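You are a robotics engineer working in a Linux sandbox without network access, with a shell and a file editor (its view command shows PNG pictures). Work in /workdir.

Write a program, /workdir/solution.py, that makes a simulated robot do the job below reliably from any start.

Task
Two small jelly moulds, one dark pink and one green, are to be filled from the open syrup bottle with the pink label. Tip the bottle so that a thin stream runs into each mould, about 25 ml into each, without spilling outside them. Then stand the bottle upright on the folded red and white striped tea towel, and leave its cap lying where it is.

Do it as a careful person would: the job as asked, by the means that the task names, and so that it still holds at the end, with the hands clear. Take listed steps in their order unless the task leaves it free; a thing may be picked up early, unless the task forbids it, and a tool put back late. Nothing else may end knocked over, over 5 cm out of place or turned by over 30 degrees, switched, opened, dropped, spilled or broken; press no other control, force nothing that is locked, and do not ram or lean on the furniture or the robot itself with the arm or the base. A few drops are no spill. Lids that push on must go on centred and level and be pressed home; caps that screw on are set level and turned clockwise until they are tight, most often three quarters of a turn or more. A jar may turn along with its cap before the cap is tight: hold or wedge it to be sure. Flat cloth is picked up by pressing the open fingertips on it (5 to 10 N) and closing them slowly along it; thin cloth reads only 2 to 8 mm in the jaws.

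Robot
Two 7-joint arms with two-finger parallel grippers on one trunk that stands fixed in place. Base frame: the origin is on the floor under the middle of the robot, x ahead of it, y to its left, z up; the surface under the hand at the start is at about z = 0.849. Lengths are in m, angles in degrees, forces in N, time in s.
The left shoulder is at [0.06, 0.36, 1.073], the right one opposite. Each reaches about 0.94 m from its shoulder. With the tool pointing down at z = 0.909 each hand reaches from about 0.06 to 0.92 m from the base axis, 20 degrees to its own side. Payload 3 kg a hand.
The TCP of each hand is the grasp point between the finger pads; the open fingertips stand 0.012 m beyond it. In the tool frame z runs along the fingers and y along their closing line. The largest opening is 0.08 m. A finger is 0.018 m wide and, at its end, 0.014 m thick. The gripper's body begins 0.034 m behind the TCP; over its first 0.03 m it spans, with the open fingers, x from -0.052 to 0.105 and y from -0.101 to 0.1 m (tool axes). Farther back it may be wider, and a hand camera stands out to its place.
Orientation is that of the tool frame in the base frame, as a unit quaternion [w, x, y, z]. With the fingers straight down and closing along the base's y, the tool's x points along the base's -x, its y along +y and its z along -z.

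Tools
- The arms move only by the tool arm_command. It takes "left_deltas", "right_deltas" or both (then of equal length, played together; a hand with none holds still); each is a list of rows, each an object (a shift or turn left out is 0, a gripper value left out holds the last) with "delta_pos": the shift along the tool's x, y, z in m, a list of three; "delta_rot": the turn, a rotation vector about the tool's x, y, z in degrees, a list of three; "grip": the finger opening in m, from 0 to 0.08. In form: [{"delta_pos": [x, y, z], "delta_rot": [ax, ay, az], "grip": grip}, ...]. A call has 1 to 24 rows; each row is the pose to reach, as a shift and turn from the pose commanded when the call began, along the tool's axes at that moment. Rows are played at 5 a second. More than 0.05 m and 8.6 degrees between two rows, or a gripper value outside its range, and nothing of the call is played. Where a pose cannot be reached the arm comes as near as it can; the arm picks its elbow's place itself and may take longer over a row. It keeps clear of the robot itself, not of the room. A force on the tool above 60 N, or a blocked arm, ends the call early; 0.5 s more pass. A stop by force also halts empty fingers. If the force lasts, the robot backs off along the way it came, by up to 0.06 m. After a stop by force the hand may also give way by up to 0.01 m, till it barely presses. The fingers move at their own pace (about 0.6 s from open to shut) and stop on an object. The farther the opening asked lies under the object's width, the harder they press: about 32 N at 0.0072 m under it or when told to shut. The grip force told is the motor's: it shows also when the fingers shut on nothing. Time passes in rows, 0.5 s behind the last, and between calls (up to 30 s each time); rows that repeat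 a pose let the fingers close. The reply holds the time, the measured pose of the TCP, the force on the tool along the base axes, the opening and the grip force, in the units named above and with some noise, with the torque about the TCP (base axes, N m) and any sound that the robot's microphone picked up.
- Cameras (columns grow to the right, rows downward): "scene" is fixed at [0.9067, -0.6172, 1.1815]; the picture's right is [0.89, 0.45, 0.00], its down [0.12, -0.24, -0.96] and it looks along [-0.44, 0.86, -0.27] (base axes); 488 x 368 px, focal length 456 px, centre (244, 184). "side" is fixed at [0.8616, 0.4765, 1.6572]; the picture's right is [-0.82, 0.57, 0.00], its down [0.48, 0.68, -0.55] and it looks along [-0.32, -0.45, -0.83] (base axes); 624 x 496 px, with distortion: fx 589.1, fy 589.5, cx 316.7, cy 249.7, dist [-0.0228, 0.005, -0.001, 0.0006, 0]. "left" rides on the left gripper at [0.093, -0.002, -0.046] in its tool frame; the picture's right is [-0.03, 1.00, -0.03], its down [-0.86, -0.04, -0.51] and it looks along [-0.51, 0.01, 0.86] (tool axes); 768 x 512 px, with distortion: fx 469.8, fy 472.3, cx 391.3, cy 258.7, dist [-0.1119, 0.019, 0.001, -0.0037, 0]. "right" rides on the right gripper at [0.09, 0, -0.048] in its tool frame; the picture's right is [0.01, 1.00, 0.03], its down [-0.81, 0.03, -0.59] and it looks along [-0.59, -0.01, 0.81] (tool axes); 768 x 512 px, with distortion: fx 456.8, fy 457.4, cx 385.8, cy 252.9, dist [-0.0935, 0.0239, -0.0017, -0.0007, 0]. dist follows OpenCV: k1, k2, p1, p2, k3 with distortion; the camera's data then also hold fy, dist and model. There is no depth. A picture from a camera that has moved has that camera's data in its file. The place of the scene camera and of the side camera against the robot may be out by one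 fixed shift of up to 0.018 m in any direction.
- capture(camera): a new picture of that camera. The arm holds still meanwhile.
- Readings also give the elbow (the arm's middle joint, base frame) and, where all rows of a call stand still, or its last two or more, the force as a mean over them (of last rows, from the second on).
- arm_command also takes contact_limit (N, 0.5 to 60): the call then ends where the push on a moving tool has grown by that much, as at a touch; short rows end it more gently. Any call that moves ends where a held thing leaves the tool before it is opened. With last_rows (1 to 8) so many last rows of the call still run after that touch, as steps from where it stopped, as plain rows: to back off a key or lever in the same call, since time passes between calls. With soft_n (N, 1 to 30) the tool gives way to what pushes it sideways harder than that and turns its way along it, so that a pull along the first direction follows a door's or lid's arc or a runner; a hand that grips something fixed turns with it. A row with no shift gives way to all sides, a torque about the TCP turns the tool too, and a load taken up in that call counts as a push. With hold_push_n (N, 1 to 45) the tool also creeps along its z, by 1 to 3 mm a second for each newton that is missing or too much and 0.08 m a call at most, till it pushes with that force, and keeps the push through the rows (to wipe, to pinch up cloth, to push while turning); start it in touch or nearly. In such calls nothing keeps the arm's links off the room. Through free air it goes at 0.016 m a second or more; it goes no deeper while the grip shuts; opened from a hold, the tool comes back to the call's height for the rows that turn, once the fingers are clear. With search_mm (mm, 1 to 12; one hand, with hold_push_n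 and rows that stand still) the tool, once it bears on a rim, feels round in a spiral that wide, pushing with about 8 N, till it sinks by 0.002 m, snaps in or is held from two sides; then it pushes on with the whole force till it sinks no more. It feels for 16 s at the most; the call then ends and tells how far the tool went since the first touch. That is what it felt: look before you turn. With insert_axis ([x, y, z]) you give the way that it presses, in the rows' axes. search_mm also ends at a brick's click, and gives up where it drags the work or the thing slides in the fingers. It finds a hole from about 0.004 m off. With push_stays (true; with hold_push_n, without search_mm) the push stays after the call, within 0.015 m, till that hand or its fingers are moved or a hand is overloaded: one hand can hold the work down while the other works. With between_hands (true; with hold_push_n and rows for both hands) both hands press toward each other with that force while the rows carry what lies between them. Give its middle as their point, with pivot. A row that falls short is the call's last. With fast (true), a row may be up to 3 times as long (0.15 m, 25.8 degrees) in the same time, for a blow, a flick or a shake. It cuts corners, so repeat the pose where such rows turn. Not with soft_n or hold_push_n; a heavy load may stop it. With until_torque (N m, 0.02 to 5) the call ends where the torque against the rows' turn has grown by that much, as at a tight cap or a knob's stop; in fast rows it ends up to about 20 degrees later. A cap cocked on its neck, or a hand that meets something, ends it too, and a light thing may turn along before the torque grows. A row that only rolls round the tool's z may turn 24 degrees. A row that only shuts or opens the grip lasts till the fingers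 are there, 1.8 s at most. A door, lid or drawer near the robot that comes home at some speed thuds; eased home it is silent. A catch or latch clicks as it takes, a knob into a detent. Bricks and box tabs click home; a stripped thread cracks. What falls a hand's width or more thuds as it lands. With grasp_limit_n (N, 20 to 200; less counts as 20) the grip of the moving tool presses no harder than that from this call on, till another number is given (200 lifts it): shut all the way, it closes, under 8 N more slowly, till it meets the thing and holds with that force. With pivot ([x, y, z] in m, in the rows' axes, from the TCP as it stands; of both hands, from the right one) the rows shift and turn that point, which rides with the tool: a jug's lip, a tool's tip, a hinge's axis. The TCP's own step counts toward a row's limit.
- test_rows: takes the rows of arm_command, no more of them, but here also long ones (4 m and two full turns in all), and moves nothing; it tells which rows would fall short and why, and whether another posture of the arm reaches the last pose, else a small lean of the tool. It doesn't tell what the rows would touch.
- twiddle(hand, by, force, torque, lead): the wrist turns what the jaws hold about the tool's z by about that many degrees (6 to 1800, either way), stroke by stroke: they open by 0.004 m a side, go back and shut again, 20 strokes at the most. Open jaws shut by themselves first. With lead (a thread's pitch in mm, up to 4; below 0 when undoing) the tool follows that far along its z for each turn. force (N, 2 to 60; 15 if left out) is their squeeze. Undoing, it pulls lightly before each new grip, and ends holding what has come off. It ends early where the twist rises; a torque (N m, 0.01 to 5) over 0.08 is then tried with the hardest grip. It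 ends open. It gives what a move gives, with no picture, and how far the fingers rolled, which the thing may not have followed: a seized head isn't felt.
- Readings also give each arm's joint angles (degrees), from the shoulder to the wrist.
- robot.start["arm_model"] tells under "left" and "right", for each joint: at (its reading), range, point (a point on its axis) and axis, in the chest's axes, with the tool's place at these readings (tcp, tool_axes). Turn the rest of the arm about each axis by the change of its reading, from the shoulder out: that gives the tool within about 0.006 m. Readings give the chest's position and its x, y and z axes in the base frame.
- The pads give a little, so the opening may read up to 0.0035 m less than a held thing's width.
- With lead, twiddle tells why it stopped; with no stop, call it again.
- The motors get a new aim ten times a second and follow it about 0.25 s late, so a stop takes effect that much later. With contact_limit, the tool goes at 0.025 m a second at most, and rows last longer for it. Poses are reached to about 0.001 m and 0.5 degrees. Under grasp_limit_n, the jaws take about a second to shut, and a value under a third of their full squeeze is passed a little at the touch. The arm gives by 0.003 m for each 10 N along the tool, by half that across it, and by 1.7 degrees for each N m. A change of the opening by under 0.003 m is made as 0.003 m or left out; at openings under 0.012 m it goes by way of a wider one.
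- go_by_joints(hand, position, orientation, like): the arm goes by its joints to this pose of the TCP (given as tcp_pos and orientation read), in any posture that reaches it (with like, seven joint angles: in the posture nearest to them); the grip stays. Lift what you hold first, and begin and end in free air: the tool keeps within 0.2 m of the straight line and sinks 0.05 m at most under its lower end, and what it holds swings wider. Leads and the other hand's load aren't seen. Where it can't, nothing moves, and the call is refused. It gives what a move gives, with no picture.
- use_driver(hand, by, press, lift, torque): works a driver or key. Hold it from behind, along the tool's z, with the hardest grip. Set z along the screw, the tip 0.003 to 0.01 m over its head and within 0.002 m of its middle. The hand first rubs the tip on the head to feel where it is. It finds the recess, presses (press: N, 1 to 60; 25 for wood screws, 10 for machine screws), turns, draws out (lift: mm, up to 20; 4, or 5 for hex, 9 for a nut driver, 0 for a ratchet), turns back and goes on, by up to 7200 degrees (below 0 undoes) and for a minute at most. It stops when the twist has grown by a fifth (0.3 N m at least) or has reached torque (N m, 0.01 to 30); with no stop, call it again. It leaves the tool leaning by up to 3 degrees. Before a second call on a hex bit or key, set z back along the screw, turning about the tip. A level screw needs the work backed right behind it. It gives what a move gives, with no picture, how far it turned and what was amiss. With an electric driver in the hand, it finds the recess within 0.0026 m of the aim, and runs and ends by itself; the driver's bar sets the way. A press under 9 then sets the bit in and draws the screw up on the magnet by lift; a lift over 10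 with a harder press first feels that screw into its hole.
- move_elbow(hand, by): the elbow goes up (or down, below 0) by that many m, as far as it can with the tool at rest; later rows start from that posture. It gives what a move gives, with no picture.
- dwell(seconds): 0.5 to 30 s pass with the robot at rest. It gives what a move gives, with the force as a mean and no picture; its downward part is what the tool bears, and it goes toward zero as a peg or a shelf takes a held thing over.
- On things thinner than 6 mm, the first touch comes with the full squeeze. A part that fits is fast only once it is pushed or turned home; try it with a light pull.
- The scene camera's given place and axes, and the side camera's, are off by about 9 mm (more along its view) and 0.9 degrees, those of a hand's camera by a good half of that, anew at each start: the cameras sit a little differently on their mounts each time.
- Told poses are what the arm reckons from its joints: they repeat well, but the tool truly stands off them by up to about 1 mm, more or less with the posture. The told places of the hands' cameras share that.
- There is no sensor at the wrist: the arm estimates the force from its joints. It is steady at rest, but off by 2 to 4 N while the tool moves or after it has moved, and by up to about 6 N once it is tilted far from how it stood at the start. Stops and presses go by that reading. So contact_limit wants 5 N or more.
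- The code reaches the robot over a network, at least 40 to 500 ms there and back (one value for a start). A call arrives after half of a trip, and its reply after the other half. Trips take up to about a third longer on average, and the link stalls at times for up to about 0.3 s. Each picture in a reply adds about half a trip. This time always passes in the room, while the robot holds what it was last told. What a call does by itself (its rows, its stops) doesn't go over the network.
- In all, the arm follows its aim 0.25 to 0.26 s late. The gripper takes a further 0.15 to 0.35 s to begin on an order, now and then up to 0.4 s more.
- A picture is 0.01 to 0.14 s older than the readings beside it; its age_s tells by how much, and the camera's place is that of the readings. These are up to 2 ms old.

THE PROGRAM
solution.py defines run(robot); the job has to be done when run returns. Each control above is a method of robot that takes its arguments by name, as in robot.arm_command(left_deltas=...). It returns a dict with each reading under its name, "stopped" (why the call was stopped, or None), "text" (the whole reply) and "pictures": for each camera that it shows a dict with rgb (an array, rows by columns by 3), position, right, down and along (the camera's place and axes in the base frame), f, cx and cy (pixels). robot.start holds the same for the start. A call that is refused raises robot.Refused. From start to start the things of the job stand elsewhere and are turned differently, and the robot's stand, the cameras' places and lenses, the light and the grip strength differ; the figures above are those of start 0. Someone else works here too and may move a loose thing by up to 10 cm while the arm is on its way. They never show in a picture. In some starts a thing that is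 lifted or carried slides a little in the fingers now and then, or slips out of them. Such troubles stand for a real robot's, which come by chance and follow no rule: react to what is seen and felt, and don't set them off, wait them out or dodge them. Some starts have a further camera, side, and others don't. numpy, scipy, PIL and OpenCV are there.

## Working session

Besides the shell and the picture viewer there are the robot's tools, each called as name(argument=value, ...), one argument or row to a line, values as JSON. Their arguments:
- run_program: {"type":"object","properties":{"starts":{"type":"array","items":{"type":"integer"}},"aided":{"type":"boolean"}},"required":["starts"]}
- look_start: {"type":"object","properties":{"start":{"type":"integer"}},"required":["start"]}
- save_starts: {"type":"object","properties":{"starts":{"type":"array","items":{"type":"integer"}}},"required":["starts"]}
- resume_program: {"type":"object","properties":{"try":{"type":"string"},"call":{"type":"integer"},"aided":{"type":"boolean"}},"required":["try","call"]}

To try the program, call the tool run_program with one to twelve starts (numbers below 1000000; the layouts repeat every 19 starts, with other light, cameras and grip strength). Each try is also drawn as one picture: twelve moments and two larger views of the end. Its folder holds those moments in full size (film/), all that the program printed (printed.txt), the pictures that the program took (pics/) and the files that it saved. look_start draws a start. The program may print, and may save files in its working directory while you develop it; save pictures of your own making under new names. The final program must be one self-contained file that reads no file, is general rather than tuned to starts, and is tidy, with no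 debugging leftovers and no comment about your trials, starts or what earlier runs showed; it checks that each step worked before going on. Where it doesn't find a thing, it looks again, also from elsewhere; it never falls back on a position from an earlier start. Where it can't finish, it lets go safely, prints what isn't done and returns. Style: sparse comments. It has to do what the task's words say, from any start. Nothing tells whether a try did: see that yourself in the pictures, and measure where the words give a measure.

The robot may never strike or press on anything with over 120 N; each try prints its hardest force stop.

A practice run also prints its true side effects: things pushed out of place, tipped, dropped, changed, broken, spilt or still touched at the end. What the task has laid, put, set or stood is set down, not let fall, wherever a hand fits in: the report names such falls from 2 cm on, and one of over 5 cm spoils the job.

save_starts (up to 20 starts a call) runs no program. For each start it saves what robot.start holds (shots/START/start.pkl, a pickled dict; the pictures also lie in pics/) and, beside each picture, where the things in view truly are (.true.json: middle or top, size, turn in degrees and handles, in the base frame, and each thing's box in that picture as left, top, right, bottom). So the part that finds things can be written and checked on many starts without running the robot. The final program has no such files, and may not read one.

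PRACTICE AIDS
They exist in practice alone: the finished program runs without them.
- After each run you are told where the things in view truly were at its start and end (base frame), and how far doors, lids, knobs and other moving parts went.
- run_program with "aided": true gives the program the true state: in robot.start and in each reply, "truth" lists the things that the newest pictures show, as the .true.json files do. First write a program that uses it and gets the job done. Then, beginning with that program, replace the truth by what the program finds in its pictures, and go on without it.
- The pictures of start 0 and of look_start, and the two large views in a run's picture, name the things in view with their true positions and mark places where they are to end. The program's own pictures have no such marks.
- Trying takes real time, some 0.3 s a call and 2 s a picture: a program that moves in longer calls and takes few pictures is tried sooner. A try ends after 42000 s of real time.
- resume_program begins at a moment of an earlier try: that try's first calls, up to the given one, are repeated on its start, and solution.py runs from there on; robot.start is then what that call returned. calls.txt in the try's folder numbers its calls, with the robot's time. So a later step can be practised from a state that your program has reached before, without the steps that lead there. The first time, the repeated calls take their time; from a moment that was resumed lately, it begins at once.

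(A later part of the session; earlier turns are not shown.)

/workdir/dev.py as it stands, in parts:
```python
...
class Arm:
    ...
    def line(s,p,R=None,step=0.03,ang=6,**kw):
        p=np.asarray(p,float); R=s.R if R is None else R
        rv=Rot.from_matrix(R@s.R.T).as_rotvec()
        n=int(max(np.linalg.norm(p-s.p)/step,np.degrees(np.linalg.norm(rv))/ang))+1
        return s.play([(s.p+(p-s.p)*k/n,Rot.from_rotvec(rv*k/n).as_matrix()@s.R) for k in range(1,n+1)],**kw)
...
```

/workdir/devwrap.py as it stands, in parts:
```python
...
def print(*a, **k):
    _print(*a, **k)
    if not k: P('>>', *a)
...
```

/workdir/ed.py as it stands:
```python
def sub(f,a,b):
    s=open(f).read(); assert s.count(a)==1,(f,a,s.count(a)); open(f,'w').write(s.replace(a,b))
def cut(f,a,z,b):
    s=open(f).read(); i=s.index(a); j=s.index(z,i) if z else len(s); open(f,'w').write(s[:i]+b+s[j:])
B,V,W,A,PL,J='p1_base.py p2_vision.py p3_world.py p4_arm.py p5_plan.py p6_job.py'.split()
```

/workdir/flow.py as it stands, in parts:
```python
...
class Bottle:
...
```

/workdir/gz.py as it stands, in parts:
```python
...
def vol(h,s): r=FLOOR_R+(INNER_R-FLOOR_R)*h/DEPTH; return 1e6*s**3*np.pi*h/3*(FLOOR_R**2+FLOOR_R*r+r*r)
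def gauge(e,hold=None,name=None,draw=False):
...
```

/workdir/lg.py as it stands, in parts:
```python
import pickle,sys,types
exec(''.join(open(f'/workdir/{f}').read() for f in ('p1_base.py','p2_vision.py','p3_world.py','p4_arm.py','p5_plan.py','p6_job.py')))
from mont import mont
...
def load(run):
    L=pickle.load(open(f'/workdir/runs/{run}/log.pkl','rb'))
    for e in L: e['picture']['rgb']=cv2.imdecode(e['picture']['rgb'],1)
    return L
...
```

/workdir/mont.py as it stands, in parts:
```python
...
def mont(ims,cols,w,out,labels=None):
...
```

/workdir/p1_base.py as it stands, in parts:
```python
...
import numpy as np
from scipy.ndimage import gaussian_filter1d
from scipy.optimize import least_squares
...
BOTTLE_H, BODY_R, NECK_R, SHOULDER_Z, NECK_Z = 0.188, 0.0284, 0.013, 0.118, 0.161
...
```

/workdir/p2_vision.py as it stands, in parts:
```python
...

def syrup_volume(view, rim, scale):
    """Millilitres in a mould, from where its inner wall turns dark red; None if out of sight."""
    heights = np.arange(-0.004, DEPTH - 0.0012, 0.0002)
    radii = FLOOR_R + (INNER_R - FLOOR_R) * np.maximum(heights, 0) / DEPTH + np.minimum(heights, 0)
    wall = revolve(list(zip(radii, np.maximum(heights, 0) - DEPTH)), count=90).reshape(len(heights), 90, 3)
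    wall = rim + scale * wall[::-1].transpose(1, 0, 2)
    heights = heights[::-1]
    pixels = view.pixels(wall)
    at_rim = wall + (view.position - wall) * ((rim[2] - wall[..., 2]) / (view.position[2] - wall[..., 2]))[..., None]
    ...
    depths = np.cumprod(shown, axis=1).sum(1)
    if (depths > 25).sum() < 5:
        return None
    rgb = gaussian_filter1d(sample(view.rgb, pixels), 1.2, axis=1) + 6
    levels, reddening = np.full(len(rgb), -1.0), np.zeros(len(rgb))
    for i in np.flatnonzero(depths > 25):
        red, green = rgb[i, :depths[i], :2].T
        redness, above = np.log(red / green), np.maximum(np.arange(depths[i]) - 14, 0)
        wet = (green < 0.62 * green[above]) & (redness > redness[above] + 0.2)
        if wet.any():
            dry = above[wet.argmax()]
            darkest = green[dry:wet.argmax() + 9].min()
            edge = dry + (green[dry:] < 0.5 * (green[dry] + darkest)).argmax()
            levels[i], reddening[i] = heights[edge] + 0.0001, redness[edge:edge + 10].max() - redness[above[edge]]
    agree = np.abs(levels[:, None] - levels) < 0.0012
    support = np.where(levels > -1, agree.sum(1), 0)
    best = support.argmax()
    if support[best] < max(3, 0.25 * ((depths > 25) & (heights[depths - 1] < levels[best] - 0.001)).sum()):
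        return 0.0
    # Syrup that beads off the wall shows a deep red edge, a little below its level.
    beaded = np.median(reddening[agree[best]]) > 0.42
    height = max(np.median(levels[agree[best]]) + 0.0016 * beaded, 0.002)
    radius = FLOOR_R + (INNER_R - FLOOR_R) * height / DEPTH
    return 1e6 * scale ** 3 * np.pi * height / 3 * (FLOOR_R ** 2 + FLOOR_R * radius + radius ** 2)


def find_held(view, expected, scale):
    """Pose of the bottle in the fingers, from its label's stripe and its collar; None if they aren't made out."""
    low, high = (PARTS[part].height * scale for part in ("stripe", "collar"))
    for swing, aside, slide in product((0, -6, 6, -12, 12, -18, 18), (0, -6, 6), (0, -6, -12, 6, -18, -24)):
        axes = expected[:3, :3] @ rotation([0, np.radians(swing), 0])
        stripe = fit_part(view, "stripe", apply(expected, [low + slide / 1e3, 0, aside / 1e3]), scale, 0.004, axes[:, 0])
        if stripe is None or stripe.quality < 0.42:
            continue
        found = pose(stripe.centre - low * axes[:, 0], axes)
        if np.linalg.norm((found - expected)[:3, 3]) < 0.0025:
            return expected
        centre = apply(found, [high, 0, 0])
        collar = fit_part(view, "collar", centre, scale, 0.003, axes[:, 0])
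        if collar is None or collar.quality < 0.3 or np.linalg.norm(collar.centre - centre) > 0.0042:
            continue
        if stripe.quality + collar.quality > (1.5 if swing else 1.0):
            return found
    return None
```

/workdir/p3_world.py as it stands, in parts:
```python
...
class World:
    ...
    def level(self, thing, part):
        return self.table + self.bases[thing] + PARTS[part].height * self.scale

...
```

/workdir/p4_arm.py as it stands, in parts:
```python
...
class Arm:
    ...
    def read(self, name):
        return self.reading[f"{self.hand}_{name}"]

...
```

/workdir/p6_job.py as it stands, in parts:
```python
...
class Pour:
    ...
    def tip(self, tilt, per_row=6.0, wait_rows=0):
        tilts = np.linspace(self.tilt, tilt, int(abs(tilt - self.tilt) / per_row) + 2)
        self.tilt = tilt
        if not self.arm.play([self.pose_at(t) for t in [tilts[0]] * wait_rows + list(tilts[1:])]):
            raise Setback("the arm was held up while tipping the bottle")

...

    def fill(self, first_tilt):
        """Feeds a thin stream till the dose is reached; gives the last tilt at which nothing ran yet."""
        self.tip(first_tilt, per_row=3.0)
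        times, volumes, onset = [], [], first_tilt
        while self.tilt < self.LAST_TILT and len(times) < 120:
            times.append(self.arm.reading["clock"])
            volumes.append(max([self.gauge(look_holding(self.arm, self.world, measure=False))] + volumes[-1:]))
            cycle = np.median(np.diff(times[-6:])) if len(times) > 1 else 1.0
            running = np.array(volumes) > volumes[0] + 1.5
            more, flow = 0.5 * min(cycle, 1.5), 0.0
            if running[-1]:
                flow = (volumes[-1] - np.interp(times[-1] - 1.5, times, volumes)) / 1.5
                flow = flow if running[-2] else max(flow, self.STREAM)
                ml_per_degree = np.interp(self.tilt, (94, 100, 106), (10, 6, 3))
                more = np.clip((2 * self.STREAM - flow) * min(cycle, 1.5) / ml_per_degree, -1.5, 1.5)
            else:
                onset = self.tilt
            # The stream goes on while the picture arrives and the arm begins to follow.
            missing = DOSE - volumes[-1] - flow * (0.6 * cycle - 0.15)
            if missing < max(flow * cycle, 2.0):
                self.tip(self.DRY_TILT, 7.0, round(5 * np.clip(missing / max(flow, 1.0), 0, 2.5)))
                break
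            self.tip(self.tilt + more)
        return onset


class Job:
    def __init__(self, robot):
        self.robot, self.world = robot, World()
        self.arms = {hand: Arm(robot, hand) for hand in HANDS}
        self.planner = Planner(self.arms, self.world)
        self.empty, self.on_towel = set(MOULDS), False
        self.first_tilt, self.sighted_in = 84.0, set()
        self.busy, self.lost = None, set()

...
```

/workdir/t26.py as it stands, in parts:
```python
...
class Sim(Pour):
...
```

View /workdir/v/a.png

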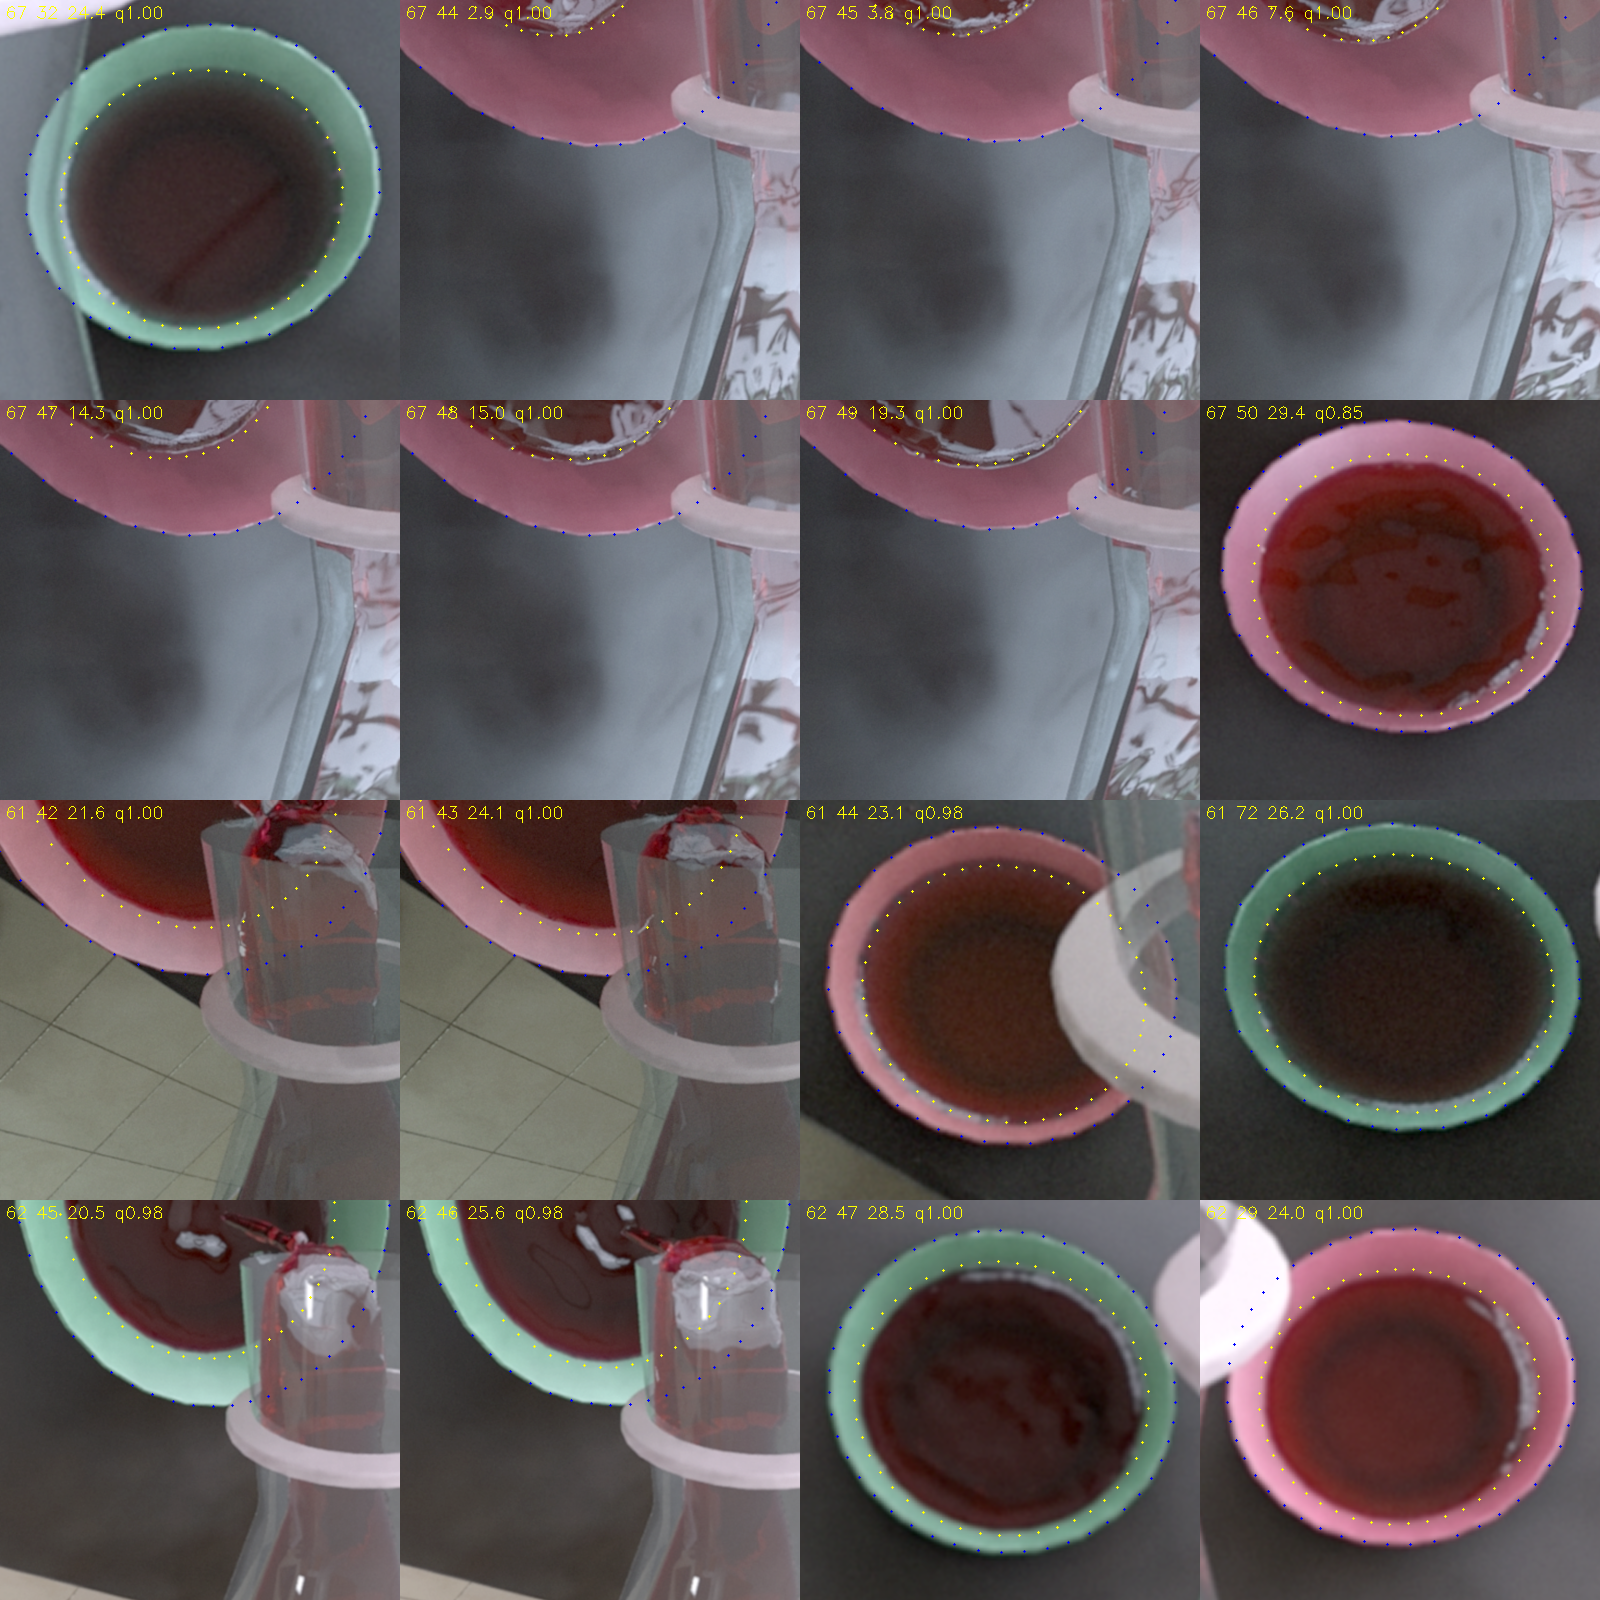

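```bash
cd /workdir && cat > t29.py <<'EOF'
from gz import *
import gz,glob,os
src=open('p2_vision.py').read()
a=src.index('def syrup_volume'); b=src.index('def find_held')
code=src[a:b].replace("    height = max(","    INFO.update(b=beaded,r=np.median(reddening[agree[best]]),h=np.median(levels[agree[best]]),n=support[best])\n    height = max(")
gz.INFO={}; exec(code,gz.__dict__)
for run in sorted(os.listdir('runs')):
    if run[:3] not in('015','016'): continue
    L=load(run); out=[]
    for i,e in enumerate(L):
        if e['hold'] is None or e['step'][0]!='pour': continue
        gz.INFO.clear(); V,f,im=gauge(e); tilt=np.degrees(np.arccos((e['tool']@e['hold'])[2,0]))
        if V: out.append(f"{i}:{gz.INFO['r']:.2f}"+(f" [{e['step'][2]} {V:.1f}]\n   " if tilt<60 else ''))
    print(run,'\n   ',*out)
EOF
python3 t29.py
```

```text
015_start20 
    29:1.34 30:1.25 31:1.24 32:1.21 33:1.31 34:1.51 35:1.27 36:1.13 [green 25.5]
    49:0.97 50:0.93 51:1.20 52:0.93 53:1.26 54:1.23 55:1.00 56:1.10 [pink 25.9]
   
015_start21 
    23:1.19 24:1.37 25:1.09 26:1.60 27:1.63 28:1.13 [green 27.0]
    39:0.81 40:0.92 41:0.86 42:0.70 43:0.55 44:0.79 45:0.82 [pink 29.6]
   
015_start26 
    29:0.80 30:0.97 31:1.40 32:0.92 33:1.14 34:1.13 35:1.40 36:1.29 37:1.33 38:1.07 [pink 25.6]
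    52:0.76 53:1.51 54:1.44 55:1.39 56:1.39 57:1.39 58:1.30 59:1.60 60:1.38 61:1.38 62:0.93 [green 25.7]
   
015_start28 
    31:0.44 32:0.38 33:0.62 34:0.73 35:0.63 36:0.34 37:0.73 38:0.93 39:1.14 [pink 26.0]
    54:1.31 55:1.25 56:1.45 57:1.39 58:1.36 59:1.23 60:1.27 61:1.52 62:1.36 63:0.29 [green 26.0]
   
015_start32 
    28:0.39 29:0.50 30:0.52 31:0.84 32:0.86 33:0.74 34:0.93 35:1.14 36:1.05 37:0.88 [pink 26.1]
    52:1.35 53:1.25 54:1.33 55:1.13 56:1.42 57:1.26 58:1.26 59:0.67 [green 26.1]
   
015_start7 
    31:0.64 32:1.22 33:0.98 34:1.15 35:0.89 36:0.94 37:0.95 38:0.76 [pink 25.6]
    50:1.22 51:1.24 52:1.47 53:1.17 54:1.10 55:0.91 56:0.94 57:1.15 58:0.30 [green 25.1]
   
016_start60 
    26:1.13 27:0.90 28:0.83 29:0.84 30:1.30 31:0.95 [pink 25.3]
    42:0.94 43:1.24 44:1.19 45:1.16 46:1.42 47:1.19 48:0.80 [green 25.2]
   
016_start61 
    33:1.01 34:0.90 35:0.90 36:1.00 37:0.89 38:1.22 39:1.00 40:1.26 41:1.18 42:1.38 43:1.32 44:0.56 [pink 23.1]
    61:1.18 62:1.44 63:1.40 64:1.41 65:1.36 66:1.36 67:1.30 68:1.46 69:1.52 70:1.62 71:1.60 72:0.30 [green 26.2]
   
016_start62 
    23:0.56 24:0.62 25:0.63 26:0.49 27:0.64 28:0.71 29:0.59 [pink 24.0]
    41:1.26 42:1.12 43:1.18 44:1.24 45:1.28 46:1.22 47:0.66 [green 28.5]
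   
016_start63 
    25:1.10 26:1.17 27:1.28 28:1.11 29:1.40 30:1.25 31:1.07 [green 25.4]
    43:0.79 44:0.77 45:0.87 46:0.90 47:0.85 48:0.98 [pink 23.0]
   
016_start65 
    25:0.51 26:1.02 27:1.00 28:1.01 29:0.89 30:1.31 31:0.98 32:0.92 [pink 25.7]
    44:0.80 45:1.42 46:1.34 47:1.45 48:1.12 49:1.38 50:0.28 [green 24.5]
   
016_start67 
    26:0.85 27:1.04 28:1.10 29:0.89 30:1.19 31:0.95 32:0.27 [green 24.4]
    44:0.59 45:0.40 46:0.40 47:0.44 48:0.39 49:0.29 50:0.85 [pink 29.4]
   
016_start71 
    26:0.41 27:0.63 28:0.46 29:0.28 30:0.42 31:0.95 [pink 23.7]
    50:1.13 51:1.72 52:1.53 53:1.71 54:1.55 55:1.46 56:1.62 57:1.04 [green 26.6]
   
016_start72 
    33:0.67 34:1.02 35:1.09 36:1.10 37:1.07 38:0.82 39:1.00 40:0.92 41:1.04 42:0.94 43:1.19 44:0.32 [pink 22.7]
    61:1.06 62:1.38 63:1.42 64:1.45 65:1.74 66:1.46 67:1.40 68:1.50 69:1.62 70:1.50 71:1.46 72:1.44 73:0.30 [green 26.2]
   
```

```bash
cd /workdir && cat > t30.py <<'EOF'
from gz import *
import gz,glob,os
src=open('p2_vision.py').read()
a=src.index('def syrup_volume'); b=src.index('def find_held')
code=src[a:b].replace("    height = max(","    INFO.update(b=beaded,r=np.median(reddening[agree[best]]),h=np.median(levels[agree[best]]),n=support[best],rgb=rgb,heights=heights,depths=depths,levels=levels)\n    height = max(")
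gz.INFO={}; exec(code,gz.__dict__)
ims=[];lab=[]
for run,show in (('016_start61',(44,72)),('016_start72',(44,73)),('016_start62',(29,47)),('016_start67',(50,32)),('016_start63',(48,31)),('015_start32',(37,59))):
    L=load(run)
    for i in show:
        V,f,im=gauge(L[i],draw=True); I=gz.INFO
        P=np.full((400,400,3),255,np.uint8)
        ok=np.flatnonzero(I['depths']>75)
        X=lambda h:int(400-h*400/0.025)
        for k in ok[::3]:
            for c,col in ((0,(160,160,255)),(1,(120,220,120))):
                y=I['rgb'][k,:I['depths'][k],c]; y=y/y[5:15].mean()
                cv2.polylines(P,[np.int32([(X(h),380-300*v) for h,v in zip(I['heights'],y)])],False,col)
        for mm in range(0,25): cv2.line(P,(X(mm/1000),390 if mm%5 else 380),(X(mm/1000),400),(0,0,0))
        cv2.line(P,(X(I['h']),0),(X(I['h']),400),(0,0,0)); 
        h=brentq(lambda h:vol(h,L[i]['scale'])-25,0,.03); cv2.line(P,(X(h),0),(X(h),400),(255,0,0))
        ims+= [im,P]; lab+=[f"{run[-2:]} {i} {V:.1f} r{I['r']:.2f}",'']
mont(ims,4,330,'v/a.png',lab)
EOF
python3 t30.py
```

```text
(no output)
```

View /workdir/v/a.png

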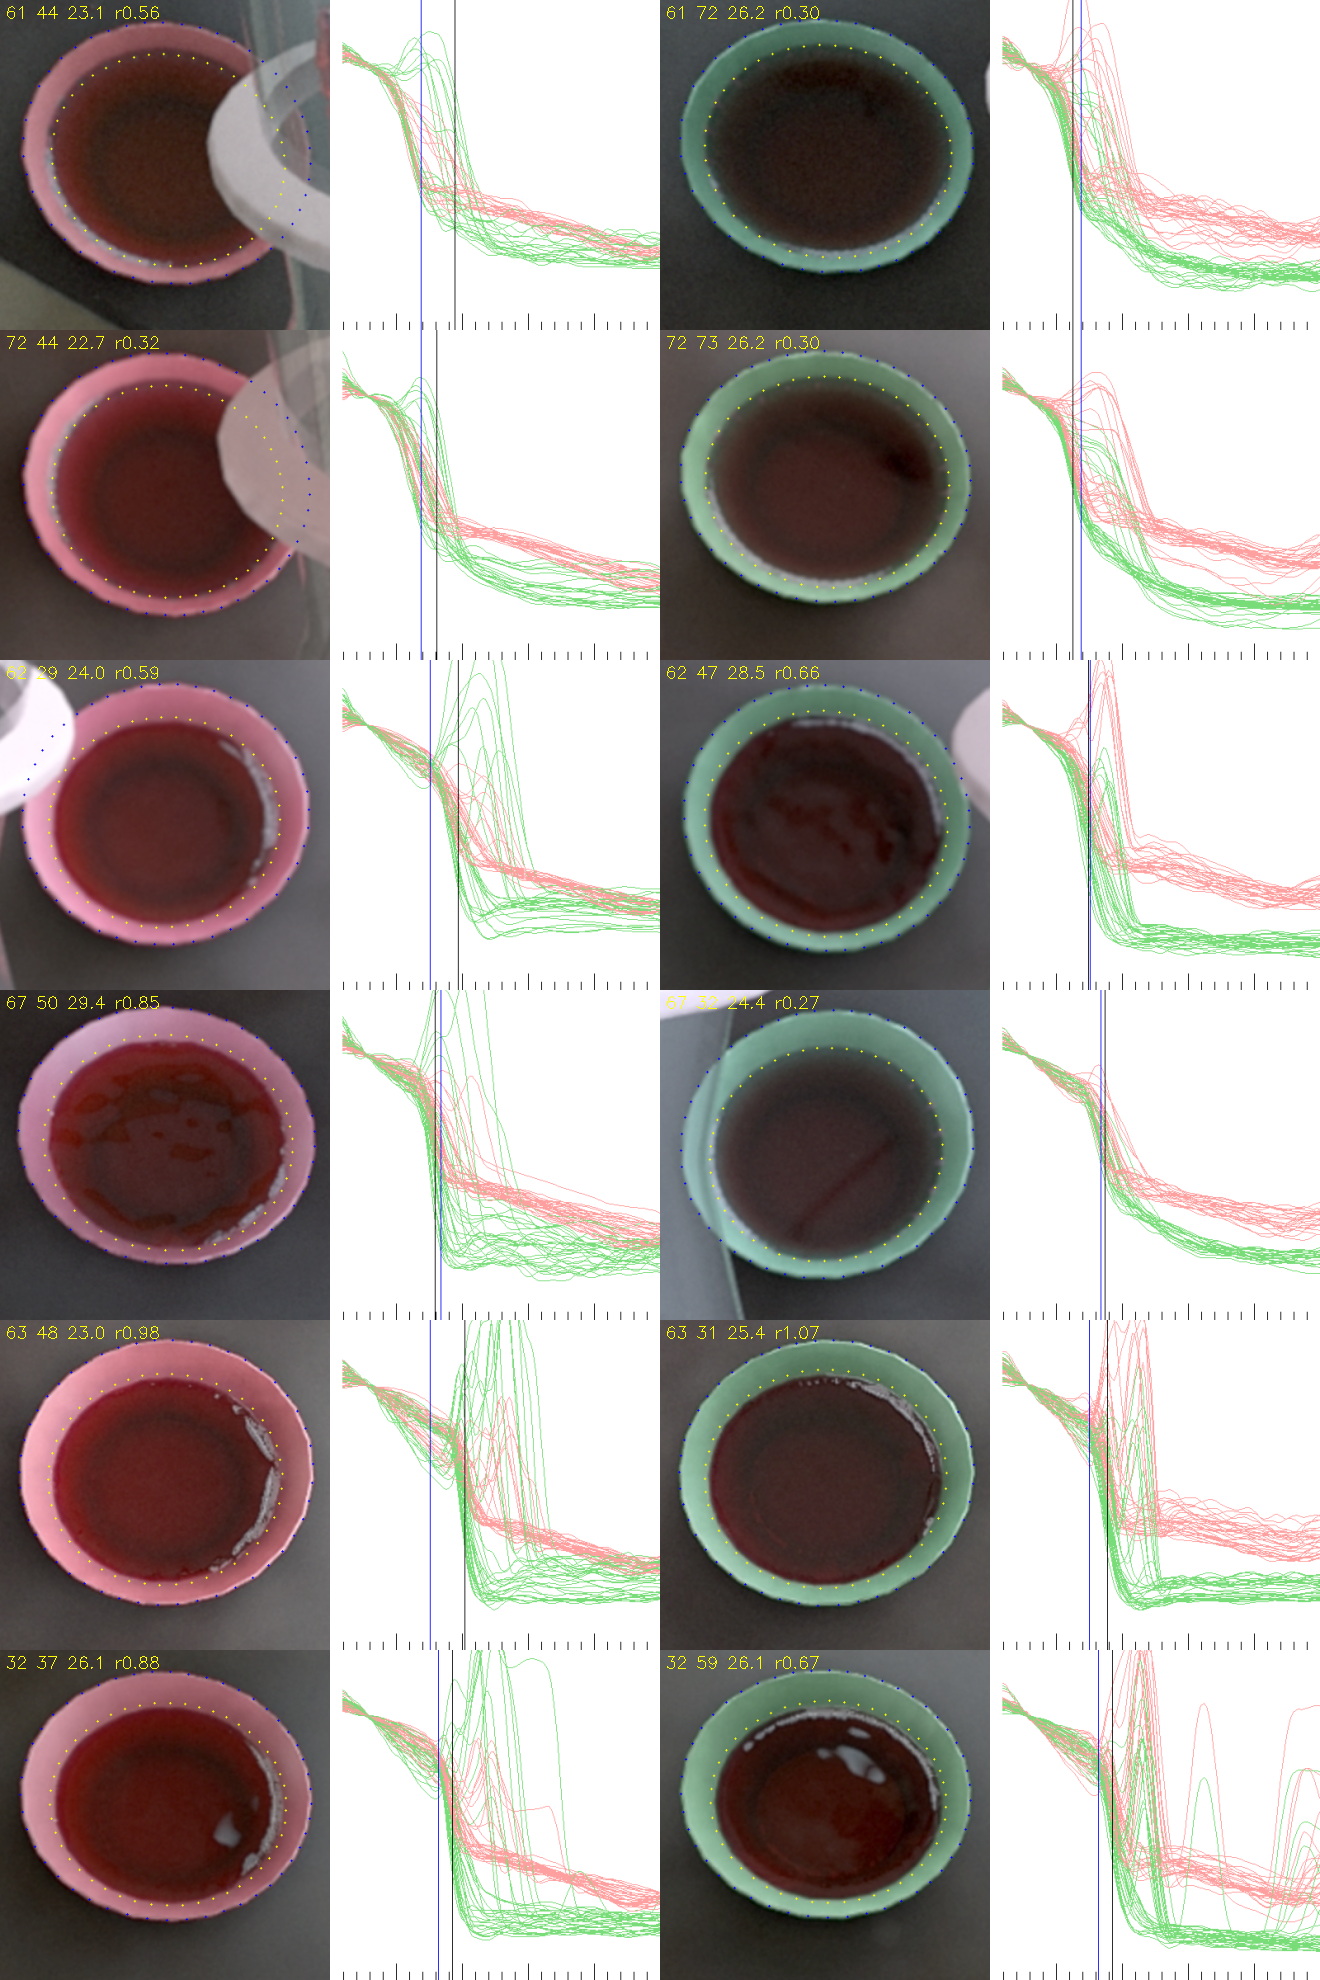

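```bash
cd /workdir && cat flow.py; cat > t31.py <<'EOF'
from gz import *
import os,re
# bottle volume below lip as function of tilt
def capacity(tilt,s,head,wall=0.0012,floor=0.004):
    z=np.arange(floor,BOTTLE_H,0.0002); r=np.interp(z,(0,SHOULDER_Z,0.158,1),(BODY_R,BODY_R,NECK_R,NECK_R))-wall
    t=np.radians(tilt); lip=BOTTLE_H*np.cos(t)-(NECK_R-wall)*np.sin(t)
    throat=0.158*np.cos(t)-(NECK_R-wall)*np.sin(t)
    lev=max(lip,throat)+head
    d=np.clip((lev-z*np.cos(t))/np.sin(t),-r,r)
    A=r*r*np.arccos(-d/r)+d*np.sqrt(r*r-d*d)
    return A.sum()*0.0002*1e6*s**3
R=[]
for run in sorted(os.listdir('runs')):
    if run[:3] not in('015','016'): continue
    T=open(f'runs/{run}/trace.txt').read(); s=float(re.findall(r' s(\d\.\d+) ',T)[-1])
    ser=[(float(a),float(b)) for a,b in re.findall(r'tilt ([\d.]+) real [\d.]+ V ([-\d.]+)',T)]
    pours=[];cur=[];fin=[]
    for t,v in ser:
        if t>80: cur.append((t,v))
        elif cur: pours.append(np.array(cur)); cur=[]; fin.append(v)
    if len(pours)!=2: continue
    on=[np.interp(8,p[p[:,1]>0,1],p[p[:,1]>0,0]) for p in pours]
    d=[capacity(on[0]-1,s,h)-capacity(on[1]-1,s,h) for h in (0.002,0.005,0.008)]
    print(run,s,np.round(on,2),fin[0],np.round(d,1)); R.append([fin[0]]+d)
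print(np.mean(R,0),np.std(R,0))
EOF
python3 t31.py
```

```text
import numpy as np,pickle
from scipy.interpolate import RegularGridInterpolator
from scipy.optimize import least_squares
def table(wall=0.0015):
    z=np.arange(.005,.158,.001); r=np.interp(z,(.115,.158),(.0284-wall,.013-wall)); T=np.arange(70,118.1,1.); Vs=np.arange(0,220,1.); H=[]
    for t in np.radians(T):
        hs=np.arange(-.06,.06,.0002); rn=.013-wall
        sill=max(.158*np.cos(t)-rn*np.sin(t),.188*np.cos(t)-rn*np.sin(t))
        d=np.clip((sill+hs[:,None]-z*np.cos(t))/np.sin(t)/r,-1,1); V=(r*r*(np.arccos(-d)+d*np.sqrt(1-d*d))).sum(1)*1e3
        H.append(np.interp(Vs,V+np.arange(len(V))*1e-9,hs)*1000)
    return np.array(H)
HT=table()
def head(t,V):
    a=min(max(t-70,0),47.99); b=min(max(V,0.01),218); i,j=int(a),int(b); a-=i;b-=j
    return (HT[i,j]*(1-b)+HT[i,j+1]*b)*(1-a)+(HT[i+1,j]*(1-b)+HT[i+1,j+1]*b)*a
class Bottle:
    def __init__(s,V,k=1.2,h0=2.,neck=1.5,tau=.4,n=1.5,pin=0): s.V,s.k,s.h0,s.neck,s.tau,s.n,s.pin=V,k,h0,neck,tau,n,pin; s.N=0; s.M=0; s.q=0; s.qmax=0; s.on=False
    def step(s,t,dt):
        h=head(t,s.V)-s.h0
        s.on=h>s.pin or (s.on and h>.3*s.pin)
        q=s.k*max(h,0)**s.n*s.on; s.V-=q*dt; s.N+=q*dt
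        s.q=max(s.N-s.neck,0)/s.tau*(t>86); s.N-=s.q*dt; s.M+=s.q*dt; s.qmax=max(s.q,s.qmax)
        if t<86: s.V+=s.N; s.N=0
if __name__=='__main__':
    D=pickle.load(open('pours.pkl','rb'))
    seg={'013_start21':(.4,[(10,19,0,0),(23,36,16,0),(39,45,41,24.7)]),'013_start31':(.1,[(10,28,0,0),(32,43,25.7,0)])}
    def res(p,show=False):
        out=[]
        for V0,(run,(lat,S)) in zip(p[:2],seg.items()):
            for a,b,gone,M in S:
                d=D[run]; d=d[(d[:,0]>=a)&(d[:,0]<=b)]; B=Bottle(V0-gone,*p[2:]); B.M=M
                ts=np.arange(d[0,1],d[-1,1]+1,.05); tilt=np.interp(ts,np.column_stack([d[:,1]-.5,d[:,1]-.2]).ravel(),np.column_stack([np.roll(d[:,2],1),d[:,2]]).ravel()); Ms=[]
                for t in tilt: B.step(t,.05); Ms.append(B.M)
                m=np.interp(d[:,1]+lat-.07,ts,Ms); out+=list(m-d[:,3])
                if show: print(m[-8:].round(1),d[-8:,3].round(1))
        return np.array(out+[(p[4]-1.5),(p[5]-.4)*4,(p[6]-1.5)*2])
    r=least_squares(res,[80,60,1.2,2,1.5,.4,1.5],diff_step=.01); print(r.x,r.cost); res(r.x,True)
015_start20 1.002 [94.3 96.5] 25.5 [18.5 20.6 22.2]
015_start21 1.026 [93.2 95.5] 27.0 [21.6 23.4 24.7]
015_start26 1.024 [93.7 95.7] 25.6 [19.  20.7 22. ]
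015_start28 1.005 [96.1 98.5] 26.0 [15.3 19.3 21.9]
015_start32 1.022 [95.2 97.3] 26.1 [16.2 18.7 20.5]
015_start7 1.023 [93.9 95.7] 25.6 [16.  17.6 18.7]
016_start60 1.004 [95.2 97.6] 25.3 [17.7 20.6 22.7]
016_start61 0.986 [95.  97.9] 23.1 [19.7 23.2 25.6]
016_start62 1.004 [93.8 95.8] 24.0 [16.8 18.4 19.6]
016_start63 1.003 [95.4 98.4] 25.5 [19.8 24.1 26.9]
016_start65 1.022 [95.  97.9] 25.7 [22.5 26.5 29.2]
016_start67 1.026 [95.  98.2] 24.4 [24.  28.7 31.8]
016_start71 1.027 [95. 97.] 23.7 [16.4 18.6 20.3]
016_start72 0.985 [95.  98.1] 22.7 [21.1 25.1 27.7]
[25.  18.9 21.8 23.8] [1.2 2.6 3.3 3.8]
```

```bash
cd /workdir && cp p2_vision.py /tmp/p2_old.py && python3 - <<'EOF'
from ed import *
sub(V,'def syrup_volume(view, rim, scale):','def syrup_volume(view, rim, scale, rising=False):')
sub(V,"        wet = (green < 0.62 * green[above]) & (redness > redness[above] + 0.2)\n","        wet = (green < 0.62 * green[above]) & (maximum_filter1d(redness, 13, origin=-6) > redness[above] + 0.2)\n")
sub(V,"""    # Syrup that beads off the wall shows a deep red edge, a little below its level.
    beaded = np.median(reddening[agree[best]]) > 0.42
""","""    # Syrup that hasn't settled beads off the wall: its edge is deep red and lies a little below its level.
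    beaded = rising or np.median(reddening[agree[best]]) > 0.45
""")
sub(B,"import gaussian_filter1d","import gaussian_filter1d, maximum_filter1d")
EOF
python3 -c "
from scipy.ndimage import maximum_filter1d; import numpy as np
a=np.zeros(30);a[20]=1;print(maximum_filter1d(a,13,origin=-6))"
cat > t29.py <<'EOF'
from gz import *
import gz,glob,os
def variant(path):
    src=open(path).read()
    a=src.index('def syrup_volume'); b=src.index('def find_held')
    code=src[a:b].replace("    height = max(","    INFO.update(b=beaded,r=np.median(reddening[agree[best]]),h=np.median(levels[agree[best]]),n=support[best])\n    height = max(")
    exec(code,gz.__dict__); return gz.syrup_volume
gz.INFO={}; old=variant('/tmp/p2_old.py'); new=variant('p2_vision.py'); n=0
for run in sorted(os.listdir('runs')):
    if run[:3] not in('010','012','013','015','016'): continue
    L=load(run); out=[]
    for i,e in enumerate(L):
        if e['hold'] is None or e['step'][0]!='pour': continue
        gz.syrup_volume=old; V0=gauge(e)[0]; gz.syrup_volume=new; n+=1
        gz.INFO.clear(); V,f,im=gauge(e); tilt=np.degrees(np.arccos((e['tool']@e['hold'])[2,0]))
        if V is None or V0 is None: continue
        if abs(V-V0)>0.6 or (V and tilt<60): out.append(f"#{i} {e['step'][2]} t{tilt:.0f} {V0:.1f}->{V:.1f} r{gz.INFO.get('r',0):.2f};")
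    if out: print(run,*out)
print(n)
EOF
python3 t29.py
```

```text
[0. 0. 0. 0. 0. 0. 0. 0. 1. 1. 1. 1. 1. 1. 1. 1. 1. 1. 1. 1. 1. 0. 0. 0.
 0. 0. 0. 1. 1. 1.]
013_start21 #20 green t45 15.0->15.7 r0.25; #37 pink t50 25.0->25.0 r0.86; #46 pink t50 33.1->33.1 r0.20; #47 green t50 16.4->16.1 r0.28; #50 green t45 37.5->38.0 r0.20; #51 green t50 40.2->40.2 r0.23;
013_start31 #29 green t50 25.9->26.3 r0.26; #44 pink t50 25.9->25.9 r1.18;
015_start20 #36 green t50 25.5->25.5 r1.13; #56 pink t50 25.9->25.9 r1.10;
015_start21 #28 green t50 27.0->27.0 r1.13; #45 pink t50 29.6->29.6 r0.82;
015_start26 #38 pink t50 25.6->25.6 r1.06; #62 green t50 25.7->25.7 r0.93;
015_start28 #31 pink t95 2.7->1.9 r0.44; #39 pink t50 26.0->26.0 r1.13; #63 green t50 26.0->25.8 r0.23;
015_start32 #37 pink t50 26.1->26.1 r0.87; #59 green t50 26.1->26.1 r0.63;
015_start7 #38 pink t50 25.6->25.6 r0.76; #58 green t50 25.1->25.6 r0.26;
016_start60 #31 pink t50 25.3->25.3 r0.94; #48 green t50 25.2->25.2 r0.79;
016_start61 #44 pink t50 23.1->26.3 r0.06; #72 green t50 26.2->26.8 r0.26;
016_start62 #29 pink t50 24.0->24.2 r0.59; #47 green t50 28.5->29.0 r0.65;
016_start63 #31 green t50 25.4->25.4 r1.07; #48 pink t50 23.0->23.1 r0.98;
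016_start65 #32 pink t50 25.7->25.7 r0.91; #50 green t50 24.5->24.5 r0.24;
016_start67 #32 green t50 24.4->24.8 r0.22; #47 pink t99 14.3->11.7 r0.44; #50 pink t50 29.4->29.4 r0.84;
016_start71 #30 pink t96 19.8->16.8 r0.42; #31 pink t50 23.7->23.7 r0.91; #57 green t50 26.6->26.6 r1.04;
016_start72 #44 pink t50 22.7->25.0 r0.18; #73 green t50 26.2->26.6 r0.28;
879
```

```bash
cd /workdir && cat t26.py; python3 t26.py | tail -30
```

```text
import lg
from lg import *
from flow import Bottle
rng=np.random.default_rng(1)
lg.look_holding=lambda *a,**k:None
class Sim(Pour):
    def __init__(s,B,trip): s.B,s.trip,s.t,s.tilt,s.real=B,trip,0,65.,65.; s.arm=types.SimpleNamespace(reading={}); s.world=None; s.n=0
    def net(s,k): s.go([s.real]*int((k*s.trip*(1+rng.exponential(.2))+(rng.random()<.04)*rng.uniform(0,.3))/.05+.5))
    def go(s,ts):
        for t in ts: s.B.step(t,.05); s.t+=.05
    def tip(s,tilt,per_row=6.,wait_rows=0):
        n=int(abs(tilt-s.tilt)/per_row)+1; s.tilt=tilt; goal=tilt if abs(tilt-s.real)>.4 else s.real
        s.net(.5); s.go([s.real]*(5+4*wait_rows)+list(np.linspace(s.real,goal,4*n))+[goal]*5); s.real=goal; s.arm.reading['clock']=round(s.t,1); s.net(.5)
    def gauge(s,v):
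        s.net(.5); M=s.B.M-s.B.q*rng.uniform(.01,.14); s.net(1); s.go([s.real]); s.n+=1
        return 0. if M<2 else M+rng.normal(0,.3)
for trip in (.04,.15,.3,.5):
    R=[]
    for k in range(120):
        B=Bottle(rng.uniform(65,150),.9*rng.uniform(.5,2),rng.uniform(4.5,6.5),2,.5,1.47,rng.choice([0,.7,1.5])); first=84; row=[]
        for m in range(2):
            B.M=0;B.qmax=0; p=Sim(B,trip); tops=-1
            for _ in range(3):
                if B.M>22: break
                first=max(first,p.fill(first)-3); p.tip(76,wait_rows=3); p.tip(65); tops+=1
            row+=[B.M,B.qmax,tops,p.t]
        R.append(row)
    print(trip,*np.percentile(R,(0,5,50,95,100),axis=0).T[[0,1,3,4,5,7]],np.sum(R,0)[[2,6]])
    R=[]
    for k in range(60):
        B=Bottle(rng.uniform(35,100),.9*rng.uniform(.5,2),rng.uniform(4.5,6.5),2,.5,1.47,rng.choice([0,.7,1.5])); B.M=rng.uniform(12,22); p=Sim(B,trip); p.fill(88); p.tip(76); R.append(B.M)
    print('  top-up',np.percentile(R,(0,5,50,95,100)))
0.04 [23.3 24.7 25.7 26.9 27.6] [2.5 2.7 3.2 4.8 5.5] [21.4 23.2 29.7 38.8 41.1] [23.8 24.5 25.6 26.5 27.2] [2.4 2.6 3.  3.9 5.2] [22.7 23.8 25.9 29.5 31.4] [0. 0.]
  top-up [21.8 24.5 25.7 27.2 27.3]
0.15 [22.7 23.6 25.4 26.9 28.6] [2.7 2.8 3.6 5.2 6.4] [21.6 22.9 29.8 39.9 41.2] [23.2 23.6 25.4 26.7 27.9] [2.3 2.5 3.1 4.2 5.4] [23.5 24.5 27.  31.3 32.2] [0. 0.]
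  top-up [23.4 24.  25.8 27.7 28.8]
0.3 [22.5 23.1 25.6 28.  30.9] [2.6 2.8 3.4 5.3 5.8] [24.2 25.8 34.9 43.4 57.9] [22.5 23.1 24.7 26.9 28.4] [2.1 2.5 3.1 4.  5.2] [23.5 26.3 29.5 34.2 43.5] [6. 2.]
  top-up [23.8 23.9 25.8 28.7 30.6]
0.5 [22.1 22.9 24.8 26.5 31.1] [2.1 2.2 2.9 4.  4.8] [28.9 31.2 43.2 55.3 58.7] [22.8 23.2 24.7 26.5 30.5] [1.8 2.  2.6 3.7 4.3] [31.9 33.8 37.3 44.  64.6] [3. 3.]
  top-up [20.9 22.1 24.9 29.1 32.4]
```

```bash
cd /workdir && cat > t32.py <<'EOF'
import lg,sys,textwrap
from lg import *
from flow import Bottle
from multiprocessing import Pool
src=open('t26.py').read(); exec(src[src.index('rng='):src.index('for trip')].replace('normal(0,.3)','normal(0,.55)').replace('def gauge(s,v)','def gauge(s,v,rising=0)'))
job=open('p6_job.py').read(); base=textwrap.dedent(job[job.index('    def fill('):job.index('class Job')])
VAR={'base':[],
 'h1.5':[('max(flow * cycle, 2.0)','max(1.5 * flow * cycle, 2.0)')],
 'stream':[('max(flow * cycle, 2.0)','max(flow, self.STREAM) * cycle')],
 'stream1.3':[('max(flow * cycle, 2.0)','1.3*max(flow, self.STREAM) * cycle')],
 'stream+blend':[('max(flow * cycle, 2.0)','max(flow, self.STREAM) * cycle'),('max(flow, 1.0)','max(0.7*flow+0.3*self.STREAM, 1.0)')],
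 'stream+2.5':[('max(flow * cycle, 2.0)','max(flow, self.STREAM) * cycle'),('- 1.5, times, volumes)) / 1.5','- 2.2, times, volumes)) / 2.2')],
}
def go(a):
    name,trip=a; code=base
    for x,y in VAR[name]:
        assert x in code,x; code=code.replace(x,y)
    exec(code,lg.__dict__); Sim.fill=lg.fill; R=[]; r2=np.random.default_rng(3)
    for k in range(250):
        B=Bottle(r2.uniform(65,150),.9*r2.uniform(.5,2),r2.uniform(4.5,6.5),2,.5,1.47,r2.choice([0,.7,1.5])); first=84
        for m in range(2):
            B.M=0;B.qmax=0; p=Sim(B,trip); tops=-1
            for _ in range(3):
                if B.M>22: break
                first=max(first,p.fill(first)-3); p.tip(76,wait_rows=3); p.tip(65); tops+=1
            R.append([B.M,tops])
    R=np.array(R); return f'{name:14} {trip} {np.percentile(R[:,0],(0,2,50,98,100))} sd {R[:,0].std():.2f} tops {R[:,1].sum():.0f}'
with Pool(4) as p: print('\n'.join(p.map(go,[(n,t) for t in (.04,.2,.35,.5) for n in VAR])))
EOF
python3 t32.py
```

```text
base           0.04 [22.7 23.2 25.5 27.5 28.1] sd 0.98 tops 0
h1.5           0.04 [22.2 23.  25.1 27.  27.7] sd 1.01 tops 3
stream         0.04 [22.1 23.3 25.5 27.5 28.4] sd 0.99 tops 1
stream1.3      0.04 [21.4 22.8 25.2 27.6 29.3] sd 1.10 tops 2
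stream+blend   0.04 [22.9 23.6 25.5 27.3 27.9] sd 0.94 tops 0
stream+2.5     0.04 [22.4 23.8 25.5 27.  27.5] sd 0.84 tops 0
base           0.2 [22.1 22.5 25.3 28.5 30.6] sd 1.40 tops 17
h1.5           0.2 [21.4 22.2 25.  29.4 31.5] sd 1.75 tops 99
stream         0.2 [20.9 22.2 25.2 27.6 29.4] sd 1.29 tops 29
stream1.3      0.2 [20.  21.3 24.7 27.2 31.2] sd 1.48 tops 76
stream+blend   0.2 [21.1 22.3 25.2 27.6 29.5] sd 1.28 tops 26
stream+2.5     0.2 [20.6 22.  25.  27.3 28.8] sd 1.28 tops 23
base           0.35 [22.  22.4 24.7 29.5 33.6] sd 1.70 tops 41
h1.5           0.35 [21.7 22.2 24.6 30.7 33.5] sd 1.96 tops 137
stream         0.35 [19.9 21.1 24.4 27.5 30.8] sd 1.53 tops 64
stream1.3      0.35 [18.6 19.6 23.8 26.6 28.6] sd 1.59 tops 143
stream+blend   0.35 [19.  21.7 24.5 27.5 29.8] sd 1.43 tops 43
stream+2.5     0.35 [20.5 21.4 24.3 27.3 31.6] sd 1.45 tops 53
base           0.5 [17.6 22.4 24.6 31.5 34.5] sd 2.01 tops 68
h1.5           0.5 [15.3 22.1 24.5 31.2 34.6] sd 2.19 tops 184
stream         0.5 [18.6 19.8 24.1 26.6 28. ] sd 1.52 tops 93
stream1.3      0.5 [16.7 18.  23.2 26.1 29.2] sd 1.96 tops 319
stream+blend   0.5 [18.9 20.  24.1 26.8 29. ] sd 1.55 tops 101
stream+2.5     0.5 [18.8 19.8 24.1 26.5 27.8] sd 1.55 tops 116
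```

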